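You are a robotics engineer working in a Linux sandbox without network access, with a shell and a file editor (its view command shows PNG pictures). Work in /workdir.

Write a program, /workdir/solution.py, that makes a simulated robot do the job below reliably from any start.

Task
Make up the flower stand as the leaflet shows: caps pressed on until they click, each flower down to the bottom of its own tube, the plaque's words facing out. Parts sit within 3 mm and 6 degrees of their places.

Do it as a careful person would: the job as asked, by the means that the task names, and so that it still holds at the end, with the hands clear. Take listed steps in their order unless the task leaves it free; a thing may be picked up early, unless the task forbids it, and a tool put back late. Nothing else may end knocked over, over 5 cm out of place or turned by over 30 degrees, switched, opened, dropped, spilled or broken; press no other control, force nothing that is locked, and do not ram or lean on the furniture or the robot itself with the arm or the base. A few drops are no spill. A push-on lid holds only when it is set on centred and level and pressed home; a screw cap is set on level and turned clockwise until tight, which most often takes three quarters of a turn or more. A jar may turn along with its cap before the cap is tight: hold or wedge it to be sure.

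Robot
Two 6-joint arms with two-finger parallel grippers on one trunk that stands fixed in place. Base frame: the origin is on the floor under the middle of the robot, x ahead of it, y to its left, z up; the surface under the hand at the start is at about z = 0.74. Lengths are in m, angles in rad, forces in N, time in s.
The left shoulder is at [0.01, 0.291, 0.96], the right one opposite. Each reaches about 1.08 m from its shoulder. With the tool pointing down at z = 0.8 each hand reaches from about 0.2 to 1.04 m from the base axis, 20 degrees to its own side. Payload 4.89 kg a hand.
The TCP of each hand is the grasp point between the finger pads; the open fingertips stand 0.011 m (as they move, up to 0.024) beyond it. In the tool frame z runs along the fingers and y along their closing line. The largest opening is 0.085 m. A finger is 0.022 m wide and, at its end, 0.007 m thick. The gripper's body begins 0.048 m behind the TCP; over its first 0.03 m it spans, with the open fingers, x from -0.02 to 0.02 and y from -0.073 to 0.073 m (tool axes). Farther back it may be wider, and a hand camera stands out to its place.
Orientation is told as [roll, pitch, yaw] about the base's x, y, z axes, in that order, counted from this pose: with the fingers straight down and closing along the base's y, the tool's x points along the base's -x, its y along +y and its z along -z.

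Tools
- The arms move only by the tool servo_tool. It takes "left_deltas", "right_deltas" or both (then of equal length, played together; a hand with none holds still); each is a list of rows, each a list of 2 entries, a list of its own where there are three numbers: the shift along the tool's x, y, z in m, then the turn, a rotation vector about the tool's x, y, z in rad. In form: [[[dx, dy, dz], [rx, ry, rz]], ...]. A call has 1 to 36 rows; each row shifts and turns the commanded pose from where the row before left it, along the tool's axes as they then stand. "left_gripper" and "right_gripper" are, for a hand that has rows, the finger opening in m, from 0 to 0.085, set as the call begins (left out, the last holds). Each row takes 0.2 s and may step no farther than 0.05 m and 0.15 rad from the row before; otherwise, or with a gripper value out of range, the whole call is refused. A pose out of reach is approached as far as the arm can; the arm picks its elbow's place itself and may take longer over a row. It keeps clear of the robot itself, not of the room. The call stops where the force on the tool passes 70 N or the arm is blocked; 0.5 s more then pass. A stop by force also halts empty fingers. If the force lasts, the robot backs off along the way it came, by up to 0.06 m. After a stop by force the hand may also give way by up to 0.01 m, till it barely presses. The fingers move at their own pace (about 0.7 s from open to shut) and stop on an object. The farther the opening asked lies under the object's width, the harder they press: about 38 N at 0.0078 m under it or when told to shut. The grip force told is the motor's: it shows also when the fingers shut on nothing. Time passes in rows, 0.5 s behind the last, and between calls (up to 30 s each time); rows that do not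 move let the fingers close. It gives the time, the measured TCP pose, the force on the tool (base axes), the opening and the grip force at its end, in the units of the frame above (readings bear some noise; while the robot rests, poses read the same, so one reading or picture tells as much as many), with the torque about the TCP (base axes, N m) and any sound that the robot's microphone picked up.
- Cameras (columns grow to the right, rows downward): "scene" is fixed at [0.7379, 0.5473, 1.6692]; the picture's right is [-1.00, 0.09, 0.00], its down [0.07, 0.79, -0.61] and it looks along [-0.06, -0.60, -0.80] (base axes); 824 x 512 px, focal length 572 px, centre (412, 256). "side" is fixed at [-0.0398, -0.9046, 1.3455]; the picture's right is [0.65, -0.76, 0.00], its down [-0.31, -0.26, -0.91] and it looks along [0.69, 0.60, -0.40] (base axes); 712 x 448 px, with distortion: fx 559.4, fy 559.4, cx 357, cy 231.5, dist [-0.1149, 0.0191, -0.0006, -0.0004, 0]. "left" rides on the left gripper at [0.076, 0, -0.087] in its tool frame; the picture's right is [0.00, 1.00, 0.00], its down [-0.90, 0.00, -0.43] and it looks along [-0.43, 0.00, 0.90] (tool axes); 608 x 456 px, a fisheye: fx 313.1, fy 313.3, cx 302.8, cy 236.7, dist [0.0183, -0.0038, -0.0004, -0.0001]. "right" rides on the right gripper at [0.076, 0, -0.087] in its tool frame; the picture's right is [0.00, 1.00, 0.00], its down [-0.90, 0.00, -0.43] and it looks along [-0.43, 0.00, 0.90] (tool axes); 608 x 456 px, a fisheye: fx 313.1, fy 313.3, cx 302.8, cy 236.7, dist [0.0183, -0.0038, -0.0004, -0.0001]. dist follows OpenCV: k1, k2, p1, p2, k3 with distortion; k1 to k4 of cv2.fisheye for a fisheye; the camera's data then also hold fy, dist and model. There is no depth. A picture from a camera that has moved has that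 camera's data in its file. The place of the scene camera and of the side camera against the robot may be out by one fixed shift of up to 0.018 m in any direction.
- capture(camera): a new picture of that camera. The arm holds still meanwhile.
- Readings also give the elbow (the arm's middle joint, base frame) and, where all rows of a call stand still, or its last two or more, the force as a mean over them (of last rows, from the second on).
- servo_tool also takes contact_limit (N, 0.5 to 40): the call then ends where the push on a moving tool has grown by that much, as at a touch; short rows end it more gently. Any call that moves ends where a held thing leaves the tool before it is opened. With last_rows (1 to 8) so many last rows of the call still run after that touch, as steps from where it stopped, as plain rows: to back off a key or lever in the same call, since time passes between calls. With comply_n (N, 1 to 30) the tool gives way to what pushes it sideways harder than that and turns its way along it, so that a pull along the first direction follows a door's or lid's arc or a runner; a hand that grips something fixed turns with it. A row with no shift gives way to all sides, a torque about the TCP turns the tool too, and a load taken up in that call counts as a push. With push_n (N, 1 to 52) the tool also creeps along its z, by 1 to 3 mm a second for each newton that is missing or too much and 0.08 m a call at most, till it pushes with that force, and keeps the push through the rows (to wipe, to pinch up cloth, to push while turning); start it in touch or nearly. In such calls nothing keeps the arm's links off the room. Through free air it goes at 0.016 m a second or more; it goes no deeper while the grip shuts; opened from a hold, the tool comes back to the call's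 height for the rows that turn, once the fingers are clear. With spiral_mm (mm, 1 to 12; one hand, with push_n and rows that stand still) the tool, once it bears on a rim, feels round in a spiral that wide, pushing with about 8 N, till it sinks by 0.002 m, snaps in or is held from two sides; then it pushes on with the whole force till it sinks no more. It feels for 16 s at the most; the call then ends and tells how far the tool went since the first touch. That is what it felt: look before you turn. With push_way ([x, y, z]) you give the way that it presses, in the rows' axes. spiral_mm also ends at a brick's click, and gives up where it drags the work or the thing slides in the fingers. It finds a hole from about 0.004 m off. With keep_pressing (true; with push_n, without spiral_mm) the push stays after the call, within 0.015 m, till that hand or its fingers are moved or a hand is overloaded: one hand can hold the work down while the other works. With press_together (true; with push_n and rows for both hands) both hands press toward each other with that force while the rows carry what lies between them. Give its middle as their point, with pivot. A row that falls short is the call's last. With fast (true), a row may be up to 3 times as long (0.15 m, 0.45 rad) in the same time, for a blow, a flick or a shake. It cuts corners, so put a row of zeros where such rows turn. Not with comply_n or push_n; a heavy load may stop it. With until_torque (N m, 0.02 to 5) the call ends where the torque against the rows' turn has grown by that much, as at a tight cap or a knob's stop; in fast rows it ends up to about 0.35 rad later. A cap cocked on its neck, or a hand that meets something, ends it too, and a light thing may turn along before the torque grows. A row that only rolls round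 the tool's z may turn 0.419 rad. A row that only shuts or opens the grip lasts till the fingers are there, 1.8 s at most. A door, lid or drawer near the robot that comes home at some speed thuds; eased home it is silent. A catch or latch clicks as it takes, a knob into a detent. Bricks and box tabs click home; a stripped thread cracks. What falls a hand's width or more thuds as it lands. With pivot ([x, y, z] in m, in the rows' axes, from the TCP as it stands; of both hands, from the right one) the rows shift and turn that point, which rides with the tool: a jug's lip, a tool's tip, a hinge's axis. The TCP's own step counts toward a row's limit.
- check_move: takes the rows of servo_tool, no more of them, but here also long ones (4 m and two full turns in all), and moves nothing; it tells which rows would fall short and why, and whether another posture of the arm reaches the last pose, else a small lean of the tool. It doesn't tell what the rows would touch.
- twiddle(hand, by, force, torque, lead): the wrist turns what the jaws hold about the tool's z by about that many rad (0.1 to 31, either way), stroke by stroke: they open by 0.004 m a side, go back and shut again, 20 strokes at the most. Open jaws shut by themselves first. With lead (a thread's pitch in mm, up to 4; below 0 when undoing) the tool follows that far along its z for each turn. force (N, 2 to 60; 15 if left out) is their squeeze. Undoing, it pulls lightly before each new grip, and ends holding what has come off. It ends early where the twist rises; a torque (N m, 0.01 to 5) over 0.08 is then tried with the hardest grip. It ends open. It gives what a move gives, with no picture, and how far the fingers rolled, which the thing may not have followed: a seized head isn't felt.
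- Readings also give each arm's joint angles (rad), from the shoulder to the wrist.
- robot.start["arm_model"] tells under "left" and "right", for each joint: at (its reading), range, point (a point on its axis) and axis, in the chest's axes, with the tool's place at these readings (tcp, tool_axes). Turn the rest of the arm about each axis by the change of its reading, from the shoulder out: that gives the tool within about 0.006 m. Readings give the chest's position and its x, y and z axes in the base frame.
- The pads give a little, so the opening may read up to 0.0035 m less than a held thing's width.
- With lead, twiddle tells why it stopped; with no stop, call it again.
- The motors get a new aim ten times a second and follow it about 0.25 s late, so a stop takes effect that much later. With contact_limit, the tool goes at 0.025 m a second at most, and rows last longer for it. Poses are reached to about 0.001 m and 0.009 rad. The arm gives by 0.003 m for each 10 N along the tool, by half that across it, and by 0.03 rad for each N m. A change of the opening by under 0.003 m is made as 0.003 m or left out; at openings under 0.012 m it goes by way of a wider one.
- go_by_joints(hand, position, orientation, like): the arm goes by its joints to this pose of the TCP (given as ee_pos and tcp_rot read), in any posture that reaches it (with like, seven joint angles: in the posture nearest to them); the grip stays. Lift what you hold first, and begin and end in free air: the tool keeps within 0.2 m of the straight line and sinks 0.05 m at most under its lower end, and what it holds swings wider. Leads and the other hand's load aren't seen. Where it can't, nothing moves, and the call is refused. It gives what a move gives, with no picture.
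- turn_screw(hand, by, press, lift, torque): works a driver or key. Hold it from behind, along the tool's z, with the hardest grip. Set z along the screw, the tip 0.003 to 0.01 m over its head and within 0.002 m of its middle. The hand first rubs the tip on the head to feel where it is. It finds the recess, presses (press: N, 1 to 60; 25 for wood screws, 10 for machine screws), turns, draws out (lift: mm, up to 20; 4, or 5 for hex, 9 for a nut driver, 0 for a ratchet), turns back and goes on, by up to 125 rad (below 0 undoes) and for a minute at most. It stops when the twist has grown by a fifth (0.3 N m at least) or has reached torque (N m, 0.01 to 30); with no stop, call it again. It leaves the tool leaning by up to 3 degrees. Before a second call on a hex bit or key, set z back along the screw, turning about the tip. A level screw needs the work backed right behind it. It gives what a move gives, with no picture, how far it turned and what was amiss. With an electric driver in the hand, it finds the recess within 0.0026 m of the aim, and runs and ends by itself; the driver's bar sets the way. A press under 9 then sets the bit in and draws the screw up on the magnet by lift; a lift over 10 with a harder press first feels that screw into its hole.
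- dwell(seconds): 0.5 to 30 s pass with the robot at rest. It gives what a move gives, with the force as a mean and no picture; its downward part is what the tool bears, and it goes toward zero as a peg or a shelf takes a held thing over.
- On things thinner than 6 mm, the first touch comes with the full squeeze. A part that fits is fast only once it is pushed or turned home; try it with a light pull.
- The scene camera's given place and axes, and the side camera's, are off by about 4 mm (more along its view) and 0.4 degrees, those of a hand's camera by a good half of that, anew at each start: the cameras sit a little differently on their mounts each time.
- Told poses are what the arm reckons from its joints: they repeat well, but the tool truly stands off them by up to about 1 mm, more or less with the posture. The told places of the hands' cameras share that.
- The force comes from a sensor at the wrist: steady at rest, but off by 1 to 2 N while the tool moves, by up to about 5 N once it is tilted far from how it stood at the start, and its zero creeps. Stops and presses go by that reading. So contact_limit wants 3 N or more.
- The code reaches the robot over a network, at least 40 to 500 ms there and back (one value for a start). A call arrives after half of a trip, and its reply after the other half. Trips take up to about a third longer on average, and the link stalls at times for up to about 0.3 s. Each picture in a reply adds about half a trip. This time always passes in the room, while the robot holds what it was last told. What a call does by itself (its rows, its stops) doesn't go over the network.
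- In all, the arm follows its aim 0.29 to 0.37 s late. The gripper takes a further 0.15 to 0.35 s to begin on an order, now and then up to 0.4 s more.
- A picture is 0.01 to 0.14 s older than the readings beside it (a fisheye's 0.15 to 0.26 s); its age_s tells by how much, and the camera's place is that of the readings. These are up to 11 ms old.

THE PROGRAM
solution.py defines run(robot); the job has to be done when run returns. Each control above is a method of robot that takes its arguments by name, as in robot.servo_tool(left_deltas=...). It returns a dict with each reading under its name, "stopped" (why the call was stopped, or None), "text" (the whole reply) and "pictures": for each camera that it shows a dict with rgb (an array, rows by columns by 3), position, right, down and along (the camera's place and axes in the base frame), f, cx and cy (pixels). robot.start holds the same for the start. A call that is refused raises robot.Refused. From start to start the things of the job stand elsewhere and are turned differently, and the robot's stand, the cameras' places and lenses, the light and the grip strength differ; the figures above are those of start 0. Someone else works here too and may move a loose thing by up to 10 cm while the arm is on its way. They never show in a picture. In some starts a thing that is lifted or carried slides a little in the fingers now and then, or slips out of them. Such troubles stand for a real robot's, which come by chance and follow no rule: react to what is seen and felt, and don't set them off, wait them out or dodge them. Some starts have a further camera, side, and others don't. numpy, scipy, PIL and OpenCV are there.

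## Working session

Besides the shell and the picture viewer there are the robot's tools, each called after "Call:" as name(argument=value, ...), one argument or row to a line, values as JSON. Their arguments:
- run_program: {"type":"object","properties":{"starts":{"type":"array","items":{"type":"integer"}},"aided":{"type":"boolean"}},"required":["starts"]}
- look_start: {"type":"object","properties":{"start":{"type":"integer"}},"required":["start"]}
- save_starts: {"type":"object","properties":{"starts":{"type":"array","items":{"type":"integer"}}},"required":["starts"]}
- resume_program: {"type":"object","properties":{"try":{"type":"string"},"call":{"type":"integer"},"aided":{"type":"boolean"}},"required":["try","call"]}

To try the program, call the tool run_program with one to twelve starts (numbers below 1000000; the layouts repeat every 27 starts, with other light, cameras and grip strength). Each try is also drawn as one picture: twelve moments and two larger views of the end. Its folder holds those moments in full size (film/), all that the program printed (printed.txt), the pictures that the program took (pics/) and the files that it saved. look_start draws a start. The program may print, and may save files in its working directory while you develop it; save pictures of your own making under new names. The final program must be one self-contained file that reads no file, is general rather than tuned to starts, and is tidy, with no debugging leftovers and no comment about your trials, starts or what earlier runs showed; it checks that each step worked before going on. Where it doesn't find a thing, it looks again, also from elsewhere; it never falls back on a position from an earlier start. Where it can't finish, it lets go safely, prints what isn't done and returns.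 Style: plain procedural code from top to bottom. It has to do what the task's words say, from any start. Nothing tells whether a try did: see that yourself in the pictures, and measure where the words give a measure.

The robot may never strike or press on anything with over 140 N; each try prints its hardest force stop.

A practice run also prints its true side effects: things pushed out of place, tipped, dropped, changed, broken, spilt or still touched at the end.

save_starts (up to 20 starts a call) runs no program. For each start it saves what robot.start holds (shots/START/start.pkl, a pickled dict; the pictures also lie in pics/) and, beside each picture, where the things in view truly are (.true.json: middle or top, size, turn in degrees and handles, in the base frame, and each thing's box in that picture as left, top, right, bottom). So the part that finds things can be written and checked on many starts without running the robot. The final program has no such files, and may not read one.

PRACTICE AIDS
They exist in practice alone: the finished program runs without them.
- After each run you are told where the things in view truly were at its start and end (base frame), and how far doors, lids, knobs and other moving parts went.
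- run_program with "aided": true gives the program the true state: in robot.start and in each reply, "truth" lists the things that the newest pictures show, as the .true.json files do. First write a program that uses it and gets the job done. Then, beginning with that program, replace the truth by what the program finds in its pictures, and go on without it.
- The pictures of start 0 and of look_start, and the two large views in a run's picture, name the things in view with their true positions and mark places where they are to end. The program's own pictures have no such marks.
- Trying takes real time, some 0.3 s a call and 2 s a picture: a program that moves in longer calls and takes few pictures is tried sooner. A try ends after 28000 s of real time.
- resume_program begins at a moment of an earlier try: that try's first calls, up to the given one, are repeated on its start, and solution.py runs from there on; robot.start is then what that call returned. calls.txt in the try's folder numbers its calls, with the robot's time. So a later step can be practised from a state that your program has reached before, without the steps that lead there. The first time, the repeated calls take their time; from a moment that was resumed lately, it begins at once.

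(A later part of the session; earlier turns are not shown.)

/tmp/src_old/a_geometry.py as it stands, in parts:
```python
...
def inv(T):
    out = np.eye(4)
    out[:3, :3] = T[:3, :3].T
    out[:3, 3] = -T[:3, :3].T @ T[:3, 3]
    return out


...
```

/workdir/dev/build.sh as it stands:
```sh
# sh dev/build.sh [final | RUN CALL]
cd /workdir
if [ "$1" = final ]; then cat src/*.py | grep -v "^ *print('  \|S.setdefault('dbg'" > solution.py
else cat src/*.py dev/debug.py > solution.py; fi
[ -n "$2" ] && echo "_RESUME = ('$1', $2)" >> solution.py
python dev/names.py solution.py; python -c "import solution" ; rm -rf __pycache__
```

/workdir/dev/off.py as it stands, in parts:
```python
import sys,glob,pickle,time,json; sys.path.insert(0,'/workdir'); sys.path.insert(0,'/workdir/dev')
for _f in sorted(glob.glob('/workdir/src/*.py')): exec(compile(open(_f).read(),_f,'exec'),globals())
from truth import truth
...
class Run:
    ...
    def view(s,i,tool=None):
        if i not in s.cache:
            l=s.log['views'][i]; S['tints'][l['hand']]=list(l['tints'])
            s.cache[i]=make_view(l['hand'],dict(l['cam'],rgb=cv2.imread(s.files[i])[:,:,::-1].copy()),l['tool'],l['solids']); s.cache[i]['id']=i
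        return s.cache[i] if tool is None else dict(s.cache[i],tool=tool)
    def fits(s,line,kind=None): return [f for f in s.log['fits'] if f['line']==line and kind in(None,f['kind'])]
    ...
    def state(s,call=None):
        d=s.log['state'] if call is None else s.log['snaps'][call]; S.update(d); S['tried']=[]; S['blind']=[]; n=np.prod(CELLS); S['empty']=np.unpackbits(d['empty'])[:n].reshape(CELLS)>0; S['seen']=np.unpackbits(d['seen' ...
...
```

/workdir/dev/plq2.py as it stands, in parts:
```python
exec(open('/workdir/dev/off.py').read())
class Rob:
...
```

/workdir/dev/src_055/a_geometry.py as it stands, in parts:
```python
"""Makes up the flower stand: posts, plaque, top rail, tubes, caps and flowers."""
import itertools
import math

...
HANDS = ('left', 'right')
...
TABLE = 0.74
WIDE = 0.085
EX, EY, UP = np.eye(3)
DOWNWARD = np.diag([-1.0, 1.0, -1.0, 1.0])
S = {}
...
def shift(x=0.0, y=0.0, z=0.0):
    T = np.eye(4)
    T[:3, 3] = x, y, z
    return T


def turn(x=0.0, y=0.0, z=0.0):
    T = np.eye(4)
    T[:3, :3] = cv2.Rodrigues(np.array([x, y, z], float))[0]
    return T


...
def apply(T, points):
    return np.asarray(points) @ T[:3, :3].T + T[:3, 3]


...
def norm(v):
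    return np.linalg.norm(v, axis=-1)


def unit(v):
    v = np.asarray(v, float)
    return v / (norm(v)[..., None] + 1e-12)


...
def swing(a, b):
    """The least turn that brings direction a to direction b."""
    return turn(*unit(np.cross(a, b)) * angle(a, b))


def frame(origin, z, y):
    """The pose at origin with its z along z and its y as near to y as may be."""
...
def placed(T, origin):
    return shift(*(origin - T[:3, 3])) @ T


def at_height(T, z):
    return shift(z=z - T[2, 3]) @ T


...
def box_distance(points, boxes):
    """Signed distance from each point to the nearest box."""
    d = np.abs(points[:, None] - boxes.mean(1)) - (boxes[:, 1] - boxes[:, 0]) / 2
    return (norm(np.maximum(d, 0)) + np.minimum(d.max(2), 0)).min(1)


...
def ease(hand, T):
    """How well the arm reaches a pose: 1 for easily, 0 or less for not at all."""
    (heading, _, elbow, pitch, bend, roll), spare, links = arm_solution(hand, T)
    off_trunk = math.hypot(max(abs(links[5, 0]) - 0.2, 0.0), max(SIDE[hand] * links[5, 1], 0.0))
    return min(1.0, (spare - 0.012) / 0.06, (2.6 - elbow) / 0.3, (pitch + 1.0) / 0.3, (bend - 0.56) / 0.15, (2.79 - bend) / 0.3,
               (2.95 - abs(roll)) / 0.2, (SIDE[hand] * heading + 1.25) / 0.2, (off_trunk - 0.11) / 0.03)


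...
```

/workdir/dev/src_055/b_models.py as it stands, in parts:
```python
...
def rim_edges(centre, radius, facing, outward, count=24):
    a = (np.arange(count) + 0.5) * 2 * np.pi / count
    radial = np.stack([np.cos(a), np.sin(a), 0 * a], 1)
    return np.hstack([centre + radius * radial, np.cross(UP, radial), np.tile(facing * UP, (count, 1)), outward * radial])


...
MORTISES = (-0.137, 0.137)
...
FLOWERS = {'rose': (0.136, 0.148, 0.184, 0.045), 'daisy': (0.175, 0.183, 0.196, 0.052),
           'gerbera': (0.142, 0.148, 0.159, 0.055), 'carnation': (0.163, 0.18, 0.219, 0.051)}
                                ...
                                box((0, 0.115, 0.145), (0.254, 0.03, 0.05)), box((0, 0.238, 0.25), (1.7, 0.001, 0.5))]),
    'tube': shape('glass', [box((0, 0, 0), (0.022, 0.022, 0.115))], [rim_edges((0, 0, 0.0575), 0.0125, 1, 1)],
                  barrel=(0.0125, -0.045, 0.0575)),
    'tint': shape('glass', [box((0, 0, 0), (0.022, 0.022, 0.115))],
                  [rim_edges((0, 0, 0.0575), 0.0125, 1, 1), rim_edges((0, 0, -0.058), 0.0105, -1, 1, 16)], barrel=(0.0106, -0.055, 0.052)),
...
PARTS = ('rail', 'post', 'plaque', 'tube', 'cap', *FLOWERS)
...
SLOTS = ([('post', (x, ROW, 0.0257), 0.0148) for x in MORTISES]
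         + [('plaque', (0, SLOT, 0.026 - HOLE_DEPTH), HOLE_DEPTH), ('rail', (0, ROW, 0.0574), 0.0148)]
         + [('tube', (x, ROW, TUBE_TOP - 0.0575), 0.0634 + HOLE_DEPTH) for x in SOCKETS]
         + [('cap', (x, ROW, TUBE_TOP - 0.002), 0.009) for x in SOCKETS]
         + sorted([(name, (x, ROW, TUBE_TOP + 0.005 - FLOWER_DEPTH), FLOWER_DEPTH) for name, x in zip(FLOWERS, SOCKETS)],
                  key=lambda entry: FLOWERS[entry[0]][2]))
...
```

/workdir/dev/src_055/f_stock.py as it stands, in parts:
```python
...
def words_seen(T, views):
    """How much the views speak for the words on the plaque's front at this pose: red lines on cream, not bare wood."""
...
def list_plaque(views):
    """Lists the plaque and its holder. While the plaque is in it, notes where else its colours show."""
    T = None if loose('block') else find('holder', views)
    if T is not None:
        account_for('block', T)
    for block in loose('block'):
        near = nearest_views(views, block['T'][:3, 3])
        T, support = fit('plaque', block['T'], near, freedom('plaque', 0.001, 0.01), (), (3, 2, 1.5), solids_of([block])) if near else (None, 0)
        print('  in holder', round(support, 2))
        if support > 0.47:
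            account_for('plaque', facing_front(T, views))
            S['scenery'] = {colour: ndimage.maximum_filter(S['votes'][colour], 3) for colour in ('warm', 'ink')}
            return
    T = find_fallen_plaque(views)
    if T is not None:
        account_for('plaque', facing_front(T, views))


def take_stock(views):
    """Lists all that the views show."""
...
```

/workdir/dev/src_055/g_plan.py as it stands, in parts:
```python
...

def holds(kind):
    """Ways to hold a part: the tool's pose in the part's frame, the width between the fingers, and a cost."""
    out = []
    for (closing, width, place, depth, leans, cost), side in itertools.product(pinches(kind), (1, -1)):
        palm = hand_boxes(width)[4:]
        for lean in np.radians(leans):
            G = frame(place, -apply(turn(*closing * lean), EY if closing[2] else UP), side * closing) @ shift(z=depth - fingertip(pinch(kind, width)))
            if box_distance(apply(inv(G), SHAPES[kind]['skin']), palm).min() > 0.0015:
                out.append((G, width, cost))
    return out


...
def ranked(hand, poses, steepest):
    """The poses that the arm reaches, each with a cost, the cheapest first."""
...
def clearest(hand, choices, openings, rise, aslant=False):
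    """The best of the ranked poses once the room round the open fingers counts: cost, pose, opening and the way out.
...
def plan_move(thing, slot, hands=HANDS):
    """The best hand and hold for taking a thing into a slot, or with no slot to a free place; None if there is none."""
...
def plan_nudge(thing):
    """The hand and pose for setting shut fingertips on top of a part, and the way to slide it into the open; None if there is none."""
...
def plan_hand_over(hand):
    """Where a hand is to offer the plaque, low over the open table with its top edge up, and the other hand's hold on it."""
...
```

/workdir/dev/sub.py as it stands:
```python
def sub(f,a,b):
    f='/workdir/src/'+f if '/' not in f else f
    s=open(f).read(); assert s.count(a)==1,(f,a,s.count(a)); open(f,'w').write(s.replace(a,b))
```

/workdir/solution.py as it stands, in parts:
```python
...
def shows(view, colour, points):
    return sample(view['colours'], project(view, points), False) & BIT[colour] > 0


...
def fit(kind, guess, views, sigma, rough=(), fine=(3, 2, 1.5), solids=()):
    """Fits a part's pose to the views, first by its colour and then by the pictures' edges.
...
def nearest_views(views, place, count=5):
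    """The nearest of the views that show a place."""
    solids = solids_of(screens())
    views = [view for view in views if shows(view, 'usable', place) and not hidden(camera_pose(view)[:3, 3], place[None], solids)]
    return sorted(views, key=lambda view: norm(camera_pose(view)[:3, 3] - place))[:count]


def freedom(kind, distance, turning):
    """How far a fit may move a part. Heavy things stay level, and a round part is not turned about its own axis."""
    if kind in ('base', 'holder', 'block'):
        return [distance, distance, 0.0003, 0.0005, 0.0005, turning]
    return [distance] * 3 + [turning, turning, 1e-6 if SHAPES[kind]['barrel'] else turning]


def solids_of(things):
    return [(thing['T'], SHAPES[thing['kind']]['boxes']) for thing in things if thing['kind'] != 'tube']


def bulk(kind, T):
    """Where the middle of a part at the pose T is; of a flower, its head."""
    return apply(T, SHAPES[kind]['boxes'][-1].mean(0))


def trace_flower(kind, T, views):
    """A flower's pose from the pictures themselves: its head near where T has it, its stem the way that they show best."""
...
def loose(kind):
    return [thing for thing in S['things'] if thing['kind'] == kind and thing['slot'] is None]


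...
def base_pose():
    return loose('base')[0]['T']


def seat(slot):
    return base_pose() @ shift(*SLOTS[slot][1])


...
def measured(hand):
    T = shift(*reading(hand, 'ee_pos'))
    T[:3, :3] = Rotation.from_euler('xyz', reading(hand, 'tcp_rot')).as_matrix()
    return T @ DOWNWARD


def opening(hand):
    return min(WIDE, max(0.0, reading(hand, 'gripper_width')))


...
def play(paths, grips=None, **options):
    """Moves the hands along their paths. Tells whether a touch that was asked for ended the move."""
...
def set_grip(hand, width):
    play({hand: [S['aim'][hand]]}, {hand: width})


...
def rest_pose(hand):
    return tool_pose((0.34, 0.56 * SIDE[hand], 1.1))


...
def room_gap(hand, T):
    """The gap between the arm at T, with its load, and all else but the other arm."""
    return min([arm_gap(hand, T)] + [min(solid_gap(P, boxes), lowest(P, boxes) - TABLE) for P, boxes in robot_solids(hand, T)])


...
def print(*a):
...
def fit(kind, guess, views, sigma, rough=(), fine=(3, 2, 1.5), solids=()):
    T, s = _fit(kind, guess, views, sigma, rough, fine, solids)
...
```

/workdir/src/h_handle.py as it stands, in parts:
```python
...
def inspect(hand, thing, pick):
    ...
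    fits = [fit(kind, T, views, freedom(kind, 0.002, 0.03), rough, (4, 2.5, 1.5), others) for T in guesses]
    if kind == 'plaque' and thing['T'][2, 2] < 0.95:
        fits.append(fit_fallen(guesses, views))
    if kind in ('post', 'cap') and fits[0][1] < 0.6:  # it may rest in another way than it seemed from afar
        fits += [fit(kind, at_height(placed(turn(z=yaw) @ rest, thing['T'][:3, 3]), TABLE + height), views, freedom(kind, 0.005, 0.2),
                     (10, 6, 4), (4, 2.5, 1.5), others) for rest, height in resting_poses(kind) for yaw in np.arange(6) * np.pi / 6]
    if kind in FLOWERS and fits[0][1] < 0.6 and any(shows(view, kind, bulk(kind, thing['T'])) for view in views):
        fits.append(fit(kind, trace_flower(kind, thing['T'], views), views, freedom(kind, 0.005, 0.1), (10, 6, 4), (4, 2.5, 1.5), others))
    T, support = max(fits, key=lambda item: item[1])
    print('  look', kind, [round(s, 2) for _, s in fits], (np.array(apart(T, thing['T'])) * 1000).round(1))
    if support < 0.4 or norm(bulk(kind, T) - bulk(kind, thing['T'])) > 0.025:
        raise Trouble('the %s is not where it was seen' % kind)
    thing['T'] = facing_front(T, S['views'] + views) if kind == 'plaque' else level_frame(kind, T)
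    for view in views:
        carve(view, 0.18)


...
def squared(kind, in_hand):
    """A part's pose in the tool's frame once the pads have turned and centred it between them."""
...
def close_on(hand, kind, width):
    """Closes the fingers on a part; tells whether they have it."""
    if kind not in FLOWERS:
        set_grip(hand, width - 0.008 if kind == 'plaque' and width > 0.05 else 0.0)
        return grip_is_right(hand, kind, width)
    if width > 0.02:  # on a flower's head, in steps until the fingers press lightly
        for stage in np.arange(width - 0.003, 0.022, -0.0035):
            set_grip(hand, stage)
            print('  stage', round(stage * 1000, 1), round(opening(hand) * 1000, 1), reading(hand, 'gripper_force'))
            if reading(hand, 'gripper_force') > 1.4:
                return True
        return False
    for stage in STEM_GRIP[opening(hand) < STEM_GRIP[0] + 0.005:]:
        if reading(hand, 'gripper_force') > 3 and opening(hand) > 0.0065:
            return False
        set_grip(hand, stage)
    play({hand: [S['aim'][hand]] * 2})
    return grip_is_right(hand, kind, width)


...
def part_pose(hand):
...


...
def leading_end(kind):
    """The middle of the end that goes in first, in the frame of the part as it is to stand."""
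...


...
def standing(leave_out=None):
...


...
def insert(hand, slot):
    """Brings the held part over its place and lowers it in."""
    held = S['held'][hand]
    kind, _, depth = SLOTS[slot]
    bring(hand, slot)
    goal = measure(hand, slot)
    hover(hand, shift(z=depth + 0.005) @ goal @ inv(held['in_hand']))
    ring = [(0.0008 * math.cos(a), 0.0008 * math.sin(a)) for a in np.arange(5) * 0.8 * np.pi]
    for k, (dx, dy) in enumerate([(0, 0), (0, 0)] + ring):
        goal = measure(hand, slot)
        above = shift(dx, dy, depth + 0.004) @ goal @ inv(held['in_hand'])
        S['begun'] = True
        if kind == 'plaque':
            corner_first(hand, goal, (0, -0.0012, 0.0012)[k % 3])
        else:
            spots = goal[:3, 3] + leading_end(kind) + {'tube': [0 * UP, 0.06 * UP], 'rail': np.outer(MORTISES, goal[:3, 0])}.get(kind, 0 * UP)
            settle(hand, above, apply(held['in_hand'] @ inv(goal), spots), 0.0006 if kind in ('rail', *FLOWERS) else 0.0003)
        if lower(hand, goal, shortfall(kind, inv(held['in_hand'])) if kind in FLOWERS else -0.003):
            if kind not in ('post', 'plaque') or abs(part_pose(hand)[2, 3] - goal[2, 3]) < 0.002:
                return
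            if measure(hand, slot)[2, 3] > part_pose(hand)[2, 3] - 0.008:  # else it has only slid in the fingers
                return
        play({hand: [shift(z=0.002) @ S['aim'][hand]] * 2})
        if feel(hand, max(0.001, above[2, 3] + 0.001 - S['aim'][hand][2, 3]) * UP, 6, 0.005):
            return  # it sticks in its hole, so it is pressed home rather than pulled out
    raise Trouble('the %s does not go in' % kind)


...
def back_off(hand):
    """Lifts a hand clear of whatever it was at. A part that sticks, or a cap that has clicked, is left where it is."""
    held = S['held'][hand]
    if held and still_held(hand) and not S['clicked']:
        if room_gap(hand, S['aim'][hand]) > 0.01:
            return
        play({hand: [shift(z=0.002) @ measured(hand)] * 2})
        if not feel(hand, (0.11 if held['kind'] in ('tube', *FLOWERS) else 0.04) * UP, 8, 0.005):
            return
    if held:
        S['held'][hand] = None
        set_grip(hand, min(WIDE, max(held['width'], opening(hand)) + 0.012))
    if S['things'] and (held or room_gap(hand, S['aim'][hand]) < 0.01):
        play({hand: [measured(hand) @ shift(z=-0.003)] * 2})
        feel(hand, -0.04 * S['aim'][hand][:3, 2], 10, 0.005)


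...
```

```bash
cd /workdir; cat > /tmp/e4.py <<'E'
exec(open('/workdir/dev/sub.py').read())
sub('a_geometry.py','import itertools\n','import contextlib\nimport itertools\n')
sub('h_handle.py','''            set_grip(hand, stage)
            print('  stage',''','''            with contextlib.suppress(Trouble):  # a head that turns between the pads is taken for lost
                set_grip(hand, stage)
            print('  stage',''')
sub('h_handle.py','''    if held:
        S['held'][hand] = None
        set_grip(hand, min(WIDE, max(held['width'], opening(hand)) + 0.012))
    if S['things'] and (held or room_gap(hand, S['aim'][hand]) < 0.01):
        play(''','''    if held or S['things'] and room_gap(hand, S['aim'][hand]) < 0.01:
        S['held'][hand] = None
        set_grip(hand, min(WIDE, max(held['width'] if held else 0.0, opening(hand)) + 0.012))
        play(''')
E
python /tmp/e4.py; sh dev/build.sh final; awk '{ if (length($0)>135) print NR": "$0 }' solution.py; grep -n "#" solution.py | grep -v "# -----"
```

```text
274:                   [rim_edges((0, 0, 0.0575), 0.0125, 1, 1), rim_edges((0, 0, -0.058), 0.0105, -1, 1, 16)], barrel=(0.0106, -0.055, 0.052)),
1191:         T = max((fit('leaflet', T @ shift(x), views, freedom('leaflet', 0.004, 0.01), (), (8, 4, 2)) for x in shifts), key=lambda item: item[1])[0]
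1229:     """Fits the plaque from each of the guesses, then from poses scattered round the best fit. Words in their place add to the support."""
1265:         T, support = fit('plaque', block['T'], near, freedom('plaque', 0.001, 0.01), (), (3, 2, 1.5), solids_of([block])) if near else (None, 0)
1307:     targets = [np.array([0.95, y, TABLE]) for y in (-0.55, -0.3, 0.3, 0.55)] + [apply(base_pose(), (0, y, -0.024)) for y in (-0.07, 0.07)]
1387:     return {'post': [(EX, 0.018, 0.014 * UP, 0.012, range(-90, 91, 15), 0.0), (EY, 0.048, 0.012 * UP, 0.012, range(-90, 91, 15), 0.15)],
1389:             + [(EX, 0.07, z * UP, depth, (-90, 90), 1 + 20 * abs(z) - 50 * depth) for z in (-0.012, 0, 0.012) for depth in (0.0025, 0.007)]
1390:             + [(UP, 0.052, x * EX, depth, (0, 180), 2 + 20 * abs(x) - 50 * depth) for x in (-0.018, 0, 0.018) for depth in (0.0025, 0.007)],
1403:             G = frame(place, -apply(turn(*closing * lean), EY if closing[2] else UP), side * closing) @ shift(z=depth - fingertip(pinch(kind, width)))
1527:         pick_cost, pick, wide, way = clearest(hand, picks, [width + 0.024, width + 0.014, width + 0.007], 0.05, kind in (*FLOWERS, 'cap'))
1588:         choices = [(cost + 10 * norm(np.cross((P[:3, 3] - inner.mean(0)) * (1, 1, 0), unit(way))), P) for cost, P in ranked(hand, poses, 0.1)
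1602:     for x, y, z, heading, roll in itertools.product((0.45, 0.55, 0.65), np.arange(-0.2, 0.21, 0.1), (0.86, 0.92, 1.0), (0.3, 0.7, 1.1), (0, np.pi)):
1647:         fits.append(fit(kind, trace_flower(kind, thing['T'], views), views, freedom(kind, 0.005, 0.1), (10, 6, 4), (4, 2.5, 1.5), others))
1675:     in_hand = shift(*apply(in_hand, spot) * (1, 0, 1)) @ swing(in_hand[:3, :3] @ face, EY) @ placed(in_hand, np.zeros(3)) @ shift(*-spot)
1740:     if ease(hand, path[-1]) < -0.1 or any(box_distance(apply(inv(T), swept), boxes).min() < 0.002 for T, boxes in solids_of(loose('leaflet'))):
2062:     held['in_hand'] = held['as_taken'] = max((held['in_hand'], held['in_hand'] @ turn(y=np.pi)), key=lambda P: words_seen(measured(hand) @ P, views))
2157:             spots = goal[:3, 3] + leading_end(kind) + {'tube': [0 * UP, 0.06 * UP], 'rail': np.outer(MORTISES, goal[:3, 0])}.get(kind, 0 * UP)
2175:         poses = np.array([placed(turn(z=k * np.pi / 2) @ base_pose() @ DOWNWARD, spot) for k in ((0, 2) if kind == 'rail' else range(4))])
2203:     fits = [fit(kind, shift(z=z) @ seat(slot), views, freedom(kind, 0.002, 0.03), (), (4, 2, 1.5), standing(thing)) for z in (0, 0.006, 0.012)]
2280:     near = S['begun'] or loose('base') and any(S['held'][hand] and norm((part_pose(hand) - seat(slot))[:2, 3]) < 0.03 for hand in HANDS)
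2356:     S.update(robot=robot, reading=robot.start, things=[], scenery={}, calibrated=False, begun=False, clicked=False, held=dict.fromkeys(HANDS),
196:# A row of edges holds a point, the edge's direction and the normals of the two faces that meet there.
282:# The slots in the order of work: the part, where its origin ends in the base's frame, and how far it goes in.
291:# The room that the stand takes up, in the base's frame.
294:# Shut jaws would crush a stem. These openings, 5 mm or more apart, are reached exactly and keep the squeeze light.
302:# Colours by their difference from the table's: hue in degrees, strength, and the log of brightness.
468:        green = np.log(light[tinted] + 0.01) @ (-0.5, 1, -0.5)  # from the side, glass shows by its tint alone
507:    if kind in ('base', 'rail', 'tube'):  # only ends and holes tell where a long part is along its length
589:    broad = ndimage.maximum_filter(ndimage.minimum_filter(votes['glass'], 9), 31)  # green furniture is no tube
591:    votes['paper'][:CELLS[0] // 3] = 0  # nor is the floor round the robot a leaflet
667:        span = 0.3 if kind == 'leaflet' else np.pi  # the leaflet faces the robot
735:        if kind in FLOWERS and passed and T is not None:  # few near views may show its stem, and leave it without votes
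740:            T = T @ turn(x=np.pi * (kind == 'tube' and T[2, 2] < 0))  # the votes do not tell a tube's ends apart
1285:    for kind in filter(missing, FLOWERS):  # it may stand on its head, with a stem too thin to be carved out
1545:    boxes = hand_boxes(wide) - [0.08 * UP, 0 * UP]  # with the way in and out
1643:    if kind in ('post', 'cap') and fits[0][1] < 0.6:  # it may rest in another way than it seemed from afar
1690:    if width > 0.02:  # on a flower's head, in steps until the fingers press lightly
1692:            with contextlib.suppress(Trouble):  # a head that turns between the pads is taken for lost
1719:        set_grip(hand, 0.0)  # from shut, the fingers go to small openings most exactly
1727:            play({hand: [shift(z=-0.002) @ S['aim'][hand]]})  # the fingertips bear on the table, so they do not ride up its thin edges
1835:        except Trouble:  # a head that has only turned between the pads is still held
2050:    if kind != 'cap' or opening(hand) > 0.028:  # a squashed cap has not its own outline
2162:            if measure(hand, slot)[2, 3] > part_pose(hand)[2, 3] - 0.008:  # else it has only slid in the fingers
2166:            return  # it sticks in its hole, so it is pressed home rather than pulled out
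2309:                seated(mate_of(slot)['slot'], False)  # the tubes may have drawn the rail up
```

```bash
cd /workdir; rm -rf /tmp/src_before; cp -r src /tmp/src_before; grep -n "key=lambda item: item\[1\])" src/*.py | cut -c1-190; cat > /tmp/e5.py <<'E'
exec(open('/workdir/dev/sub.py').read())
sub('b_models.py','''(0.022, 0.022, 0.115))],
                  [rim_edges((0, 0, 0.0575), 0.0125, 1, 1), rim_edges((0, 0, -0.058), 0.0105, -1, 1, 16)], barrel=''','''(0.022, 0.022, 0.115))],
                  [rim_edges((0, 0, 0.0575), 0.0125, 1, 1), rim_edges((0, 0, -0.058), 0.0105, -1, 1, 16)],
                  barrel=''')
sub('f_stock.py','''        T = max((fit('leaflet', T @ shift(x), views, freedom('leaflet', 0.004, 0.01), (), (8, 4, 2)) for x in shifts), key=lambda item: item[1])[0]
''','''        fits = [fit('leaflet', T @ shift(x), views, freedom('leaflet', 0.004, 0.01), (), (8, 4, 2)) for x in shifts]
        T = max(fits, key=lambda item: item[1])[0]
''')
sub('f_stock.py','''    """Fits the plaque from each of the guesses, then from poses scattered round the best fit. Words in their place add to the support."""
''','''    """Fits the plaque from each of the guesses, then from poses scattered round the best fit.

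    Words in their place add to the support.
    """
''')
sub('f_stock.py','''        near = nearest_views(views, block['T'][:3, 3])
        T, support = fit('plaque', block['T'], near, freedom('plaque', 0.001, 0.01), (), (3, 2, 1.5), solids_of([block])) if near else (None, 0)
''','''        near = nearest_views(views, block['T'][:3, 3])
        if not near:
            continue
        T, support = fit('plaque', block['T'], near, freedom('plaque', 0.001, 0.01), (), (3, 2, 1.5), solids_of([block]))
''')
sub('f_stock.py','''(-0.55, -0.3, 0.3, 0.55)] + [apply(''','''(-0.55, -0.3, 0.3, 0.55)]
    targets += [apply(''')
s=open('/workdir/src/g_plan.py').read(); a=s.index("    return {'post': [(EX, 0.018"); b=s.index("\n\n\ndef holds")
s=s[:a]+'''    if kind == 'plaque':
        depths = (0.0025, 0.007)
        return ([(EY, 0.003, 0.015 * UP, 0.011, range(-30, 31, 10), 0.0)]
                + [(EX, 0.07, z * UP, d, (-90, 90), 1 + 20 * abs(z) - 50 * d) for z in (-0.012, 0, 0.012) for d in depths]
                + [(UP, 0.052, x * EX, d, (0, 180), 2 + 20 * abs(x) - 50 * d) for x in (-0.018, 0, 0.018) for d in depths])
    return {'post': [(EX, 0.018, 0.014 * UP, 0.012, range(-90, 91, 15), 0.0),
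                     (EY, 0.048, 0.012 * UP, 0.012, range(-90, 91, 15), 0.15)],
            'rail': [(EY, 0.048, x * EX, 0.0045, range(-30, 31, 10), 8 * x) for x in (0.0, 0.031, 0.062)],
            'tube': [(EY, 0.025, 0.044 * UP, 0.011, range(-60, 61, 15), 0.0),
                     (EY, 0.025, 0.02 * UP, 0.008, range(45, 140, 15), 0.2),
                     (EY, 0.025, -0.02 * UP, 0.008, range(45, 140, 15), 0.2)],
            'cap': [(EY, 0.031, 0 * UP, 0.0055, range(-180, 180, 15), 0.0)]}[kind]'''+s[b:]
open('/workdir/src/g_plan.py','w').write(s)
sub('g_plan.py','''            G = frame(place, -apply(turn(*closing * lean), EY if closing[2] else UP), side * closing) @ shift(z=''','''            fingers = -apply(turn(*closing * lean), EY if closing[2] else UP)
            G = frame(place, fingers, side * closing) @ shift(z=''')
sub('g_plan.py','''        pick_cost, pick, wide, way = clearest(hand, picks, [width + 0.024, width + 0.014, width + 0.007], 0.05, kind in (*FLOWERS, 'cap'))
''','''        openings = [width + 0.024, width + 0.014, width + 0.007]
        pick_cost, pick, wide, way = clearest(hand, picks, openings, 0.05, kind in (*FLOWERS, 'cap'))
''')
sub('g_plan.py',''' unit(way))), P) for cost, P in ranked(hand, poses, 0.1)
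''',''' unit(way))), P)
                   for cost, P in ranked(hand, poses, 0.1)
''')
sub('g_plan.py','''    for x, y, z, heading, roll in itertools.product((0.45, 0.55, 0.65), np.arange(-0.2, 0.21, 0.1), (0.86, 0.92, 1.0), (0.3, 0.7, 1.1), (0, np.pi)):
''','''    places = itertools.product((0.45, 0.55, 0.65), np.arange(-0.2, 0.21, 0.1), (0.86, 0.92, 1.0))
    for (x, y, z), heading, roll in itertools.product(places, (0.3, 0.7, 1.1), (0, np.pi)):
''')
s=open('/workdir/src/h_handle.py').read(); a=s.index("    if kind in ('post', 'cap') and fits[0][1] < 0.6"); b=s.index("    T, support = max(fits, key=lambda item: item[1])\n    print('  look'")
s=s[:a]+'''    if kind in ('post', 'cap') and fits[0][1] < 0.6:  # it may rest in another way than it seemed from afar
        guesses = [at_height(placed(turn(z=yaw) @ rest, thing['T'][:3, 3]), TABLE + height)
                   for rest, height in resting_poses(kind) for yaw in np.arange(6) * np.pi / 6]
        fits += [fit(kind, T, views, freedom(kind, 0.005, 0.2), (10, 6, 4), (4, 2.5, 1.5), others) for T in guesses]
    if kind in FLOWERS and fits[0][1] < 0.6 and any(shows(view, kind, bulk(kind, thing['T'])) for view in views):
        T = trace_flower(kind, thing['T'], views)
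        fits.append(fit(kind, T, views, freedom(kind, 0.005, 0.1), (10, 6, 4), (4, 2.5, 1.5), others))
'''+s[b:]
open('/workdir/src/h_handle.py','w').write(s)
sub('h_handle.py','''    in_hand = shift(*apply(in_hand, spot) * (1, 0, 1)) @ swing(in_hand[:3, :3] @ face, EY) @ placed(in_hand, np.zeros(3)) @ shift(*-spot)
''','''    turned = swing(in_hand[:3, :3] @ face, EY) @ placed(in_hand, np.zeros(3))
    in_hand = shift(*apply(in_hand, spot) * (1, 0, 1)) @ turned @ shift(*-spot)
''')
sub('h_handle.py','''    if ease(hand, path[-1]) < -0.1 or any(box_distance(apply(inv(T), swept), boxes).min() < 0.002 for T, boxes in solids_of(loose('leaflet'))):
''','''    overhung = any(box_distance(apply(inv(T), swept), boxes).min() < 0.002 for T, boxes in solids_of(loose('leaflet')))
    if overhung or ease(hand, path[-1]) < -0.1:
''')
sub('h_handle.py','''    held['in_hand'] = held['as_taken'] = max((held['in_hand'], held['in_hand'] @ turn(y=np.pi)), key=lambda P: words_seen(measured(hand) @ P, views))
''','''    ways = held['in_hand'], held['in_hand'] @ turn(y=np.pi)
    held['in_hand'] = held['as_taken'] = max(ways, key=lambda P: words_seen(measured(hand) @ P, views))
''')
sub('h_handle.py','''            spots = goal[:3, 3] + leading_end(kind) + {'tube': [0 * UP, 0.06 * UP], 'rail': np.outer(MORTISES, goal[:3, 0])}.get(kind, 0 * UP)
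''','''            spread = {'tube': [0 * UP, 0.06 * UP], 'rail': np.outer(MORTISES, goal[:3, 0])}.get(kind, 0 * UP)
            spots = goal[:3, 3] + leading_end(kind) + spread
''')
sub('h_handle.py','''        poses = np.array([placed(turn(z=k * np.pi / 2) @ base_pose() @ DOWNWARD, spot) for k in ((0, 2) if kind == 'rail' else range(4))])
''','''        quarters = (0, 2) if kind == 'rail' else range(4)
        poses = np.array([placed(turn(z=k * np.pi / 2) @ base_pose() @ DOWNWARD, spot) for k in quarters])
''')
sub('h_handle.py','''(4, 2, 1.5), standing(thing)) for z in (0, 0.006, 0.012)]''','''(4, 2, 1.5), standing(thing))
            for z in (0, 0.006, 0.012)]''')
sub('h_handle.py','''    near = S['begun'] or loose('base') and any(S['held'][hand] and norm((part_pose(hand) - seat(slot))[:2, 3]) < 0.03 for hand in HANDS)
''','''    near = S['begun'] or any(S['held'][hand] and norm((part_pose(hand) - seat(slot))[:2, 3]) < 0.03 for hand in HANDS)
''')
sub('h_handle.py','''    S.update(robot=robot, reading=robot.start, things=[], scenery={}, calibrated=False, begun=False, clicked=False, held=dict.fromkeys(HANDS),
             tints={hand: [] for hand in HANDS}, offsets={hand: [] for hand in HANDS}, mount={hand: np.eye(4) for hand in HANDS})
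''','''    S.update(robot=robot, reading=robot.start, things=[], scenery={}, calibrated=False, begun=False, clicked=False,
             held=dict.fromkeys(HANDS), mount={hand: np.eye(4) for hand in HANDS},
             tints={hand: [] for hand in HANDS}, offsets={hand: [] for hand in HANDS})
''')
sub('h_handle.py','''            play({hand: [shift(z=-0.002) @ S['aim'][hand]]})  # the fingertips bear on the table, so they do not ride up its thin edges
''','''            play({hand: [shift(z=-0.002) @ S['aim'][hand]]})  # fingertips that bear on the table do not ride up its edges
''')
sub('a_geometry.py','''S = {}
''','''S = {}  # what is known: the robot's readings and aims, the things on the table, what the hands hold
''')
sub('a_geometry.py','''"""Makes up the flower stand: posts, plaque, top rail, tubes, caps and flowers."""
''','''"""Makes up the flower stand: posts, plaque, top rail, tubes, caps and flowers, in that order.

The hand cameras survey the table. Each part is then looked at closely, taken, measured over its place by both
cameras, felt in, and checked in its seat. After a setback the table is surveyed anew and the step is done again.
Poses are 4 x 4 matrices, in the base frame unless said otherwise.
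"""
''')
E
python /tmp/e5.py; sh dev/build.sh final; awk '{ if (length($0)>135) print NR": "$0 }' solution.py
cat > /tmp/q7.py <<'E'
import sys
src=open('/workdir/dev/off.py').read().replace('/workdir/src/*.py',sys.argv[1]+'/*.py')
exec(src); exec(open('/workdir/dev/plq2.py').read().split('\n',1)[1])
import hashlib, builtins
pr=builtins.print
def print(*a): pass
out=[]
for kind in PARTS: out+=[np.array([G for G,_,_ in holds(kind)]),np.array([[w,c] for _,w,c in holds(kind)])]
R=Run('055_start291'); call=min(R.log['snaps']); R.state(call); S['things']=[]; S['scenery']={}; S['robot']=Rob(); S['held']=dict.fromkeys(HANDS); S['aim']={h:rest_pose(h) for h in HANDS}
second=[i for i,l in enumerate(R.log['lines']) if 'missing' in l][1]
take_stock([R.view(i) for i,v in enumerate(R.log['views']) if v['line']<=second]); out+=[t['T'] for t in S['things']]
for slot in (0,2,3,4,8,12):
    th=loose(SLOTS[slot][0])[0]; p=plan_move(th,slot) or plan_move(th,None); out+=[p['pick'],np.array(p['cost']),squared(th['kind'],inv(p['pick'])@th['T'])]
out.append(plan_nudge(loose('cap')[0])[1])
G=[G for G,w,_ in holds('plaque') if w>0.06][2]; S['held']['right']=dict(kind='plaque',in_hand=inv(G),width=0.07); out+=list(plan_hand_over('right'))
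pr(len(out),hashlib.md5(np.concatenate([np.round(o,7).ravel()+0.0 for o in out]).tobytes()).hexdigest())
E
python /tmp/q7.py /tmp/src_before & python /tmp/q7.py /workdir/src; wait
```

```text
src/f_stock.py:63:        T = max((fit('leaflet', T @ shift(x), views, freedom('leaflet', 0.004, 0.01), (), (8, 4, 2)) for x in shifts), key=lambda item: item[1])[0]
src/f_stock.py:109:    best = max((fitted(T, rough, (8, 5, 3, 2, 1.5)) for T in guesses), key=lambda item: item[1])
src/f_stock.py:111:        best = max(best, fitted(best[0] @ small(dice.normal(0, sigma)), (), (5, 3, 2, 1.5)), key=lambda item: item[1])
src/f_stock.py:127:            best = max(best, fit_fallen(guesses, near, rough), key=lambda item: item[1])
src/h_handle.py:29:    T, support = max(fits, key=lambda item: item[1])
src/h_handle.py:421:        other, more = max((fitted(D @ held['in_hand']) for D in others), key=lambda item: item[1])
59 bb15f46e202f8e7f19b8c3a6cd226e10
59 bb15f46e202f8e7f19b8c3a6cd226e10
```

```bash
cd /workdir; grep -c "_LOG\|pickle\|dbg" solution.py; cp solution.py dev/solution_056_final.py; rm -rf dev/src_056; cp -r src dev/src_056
```

```text
0
```

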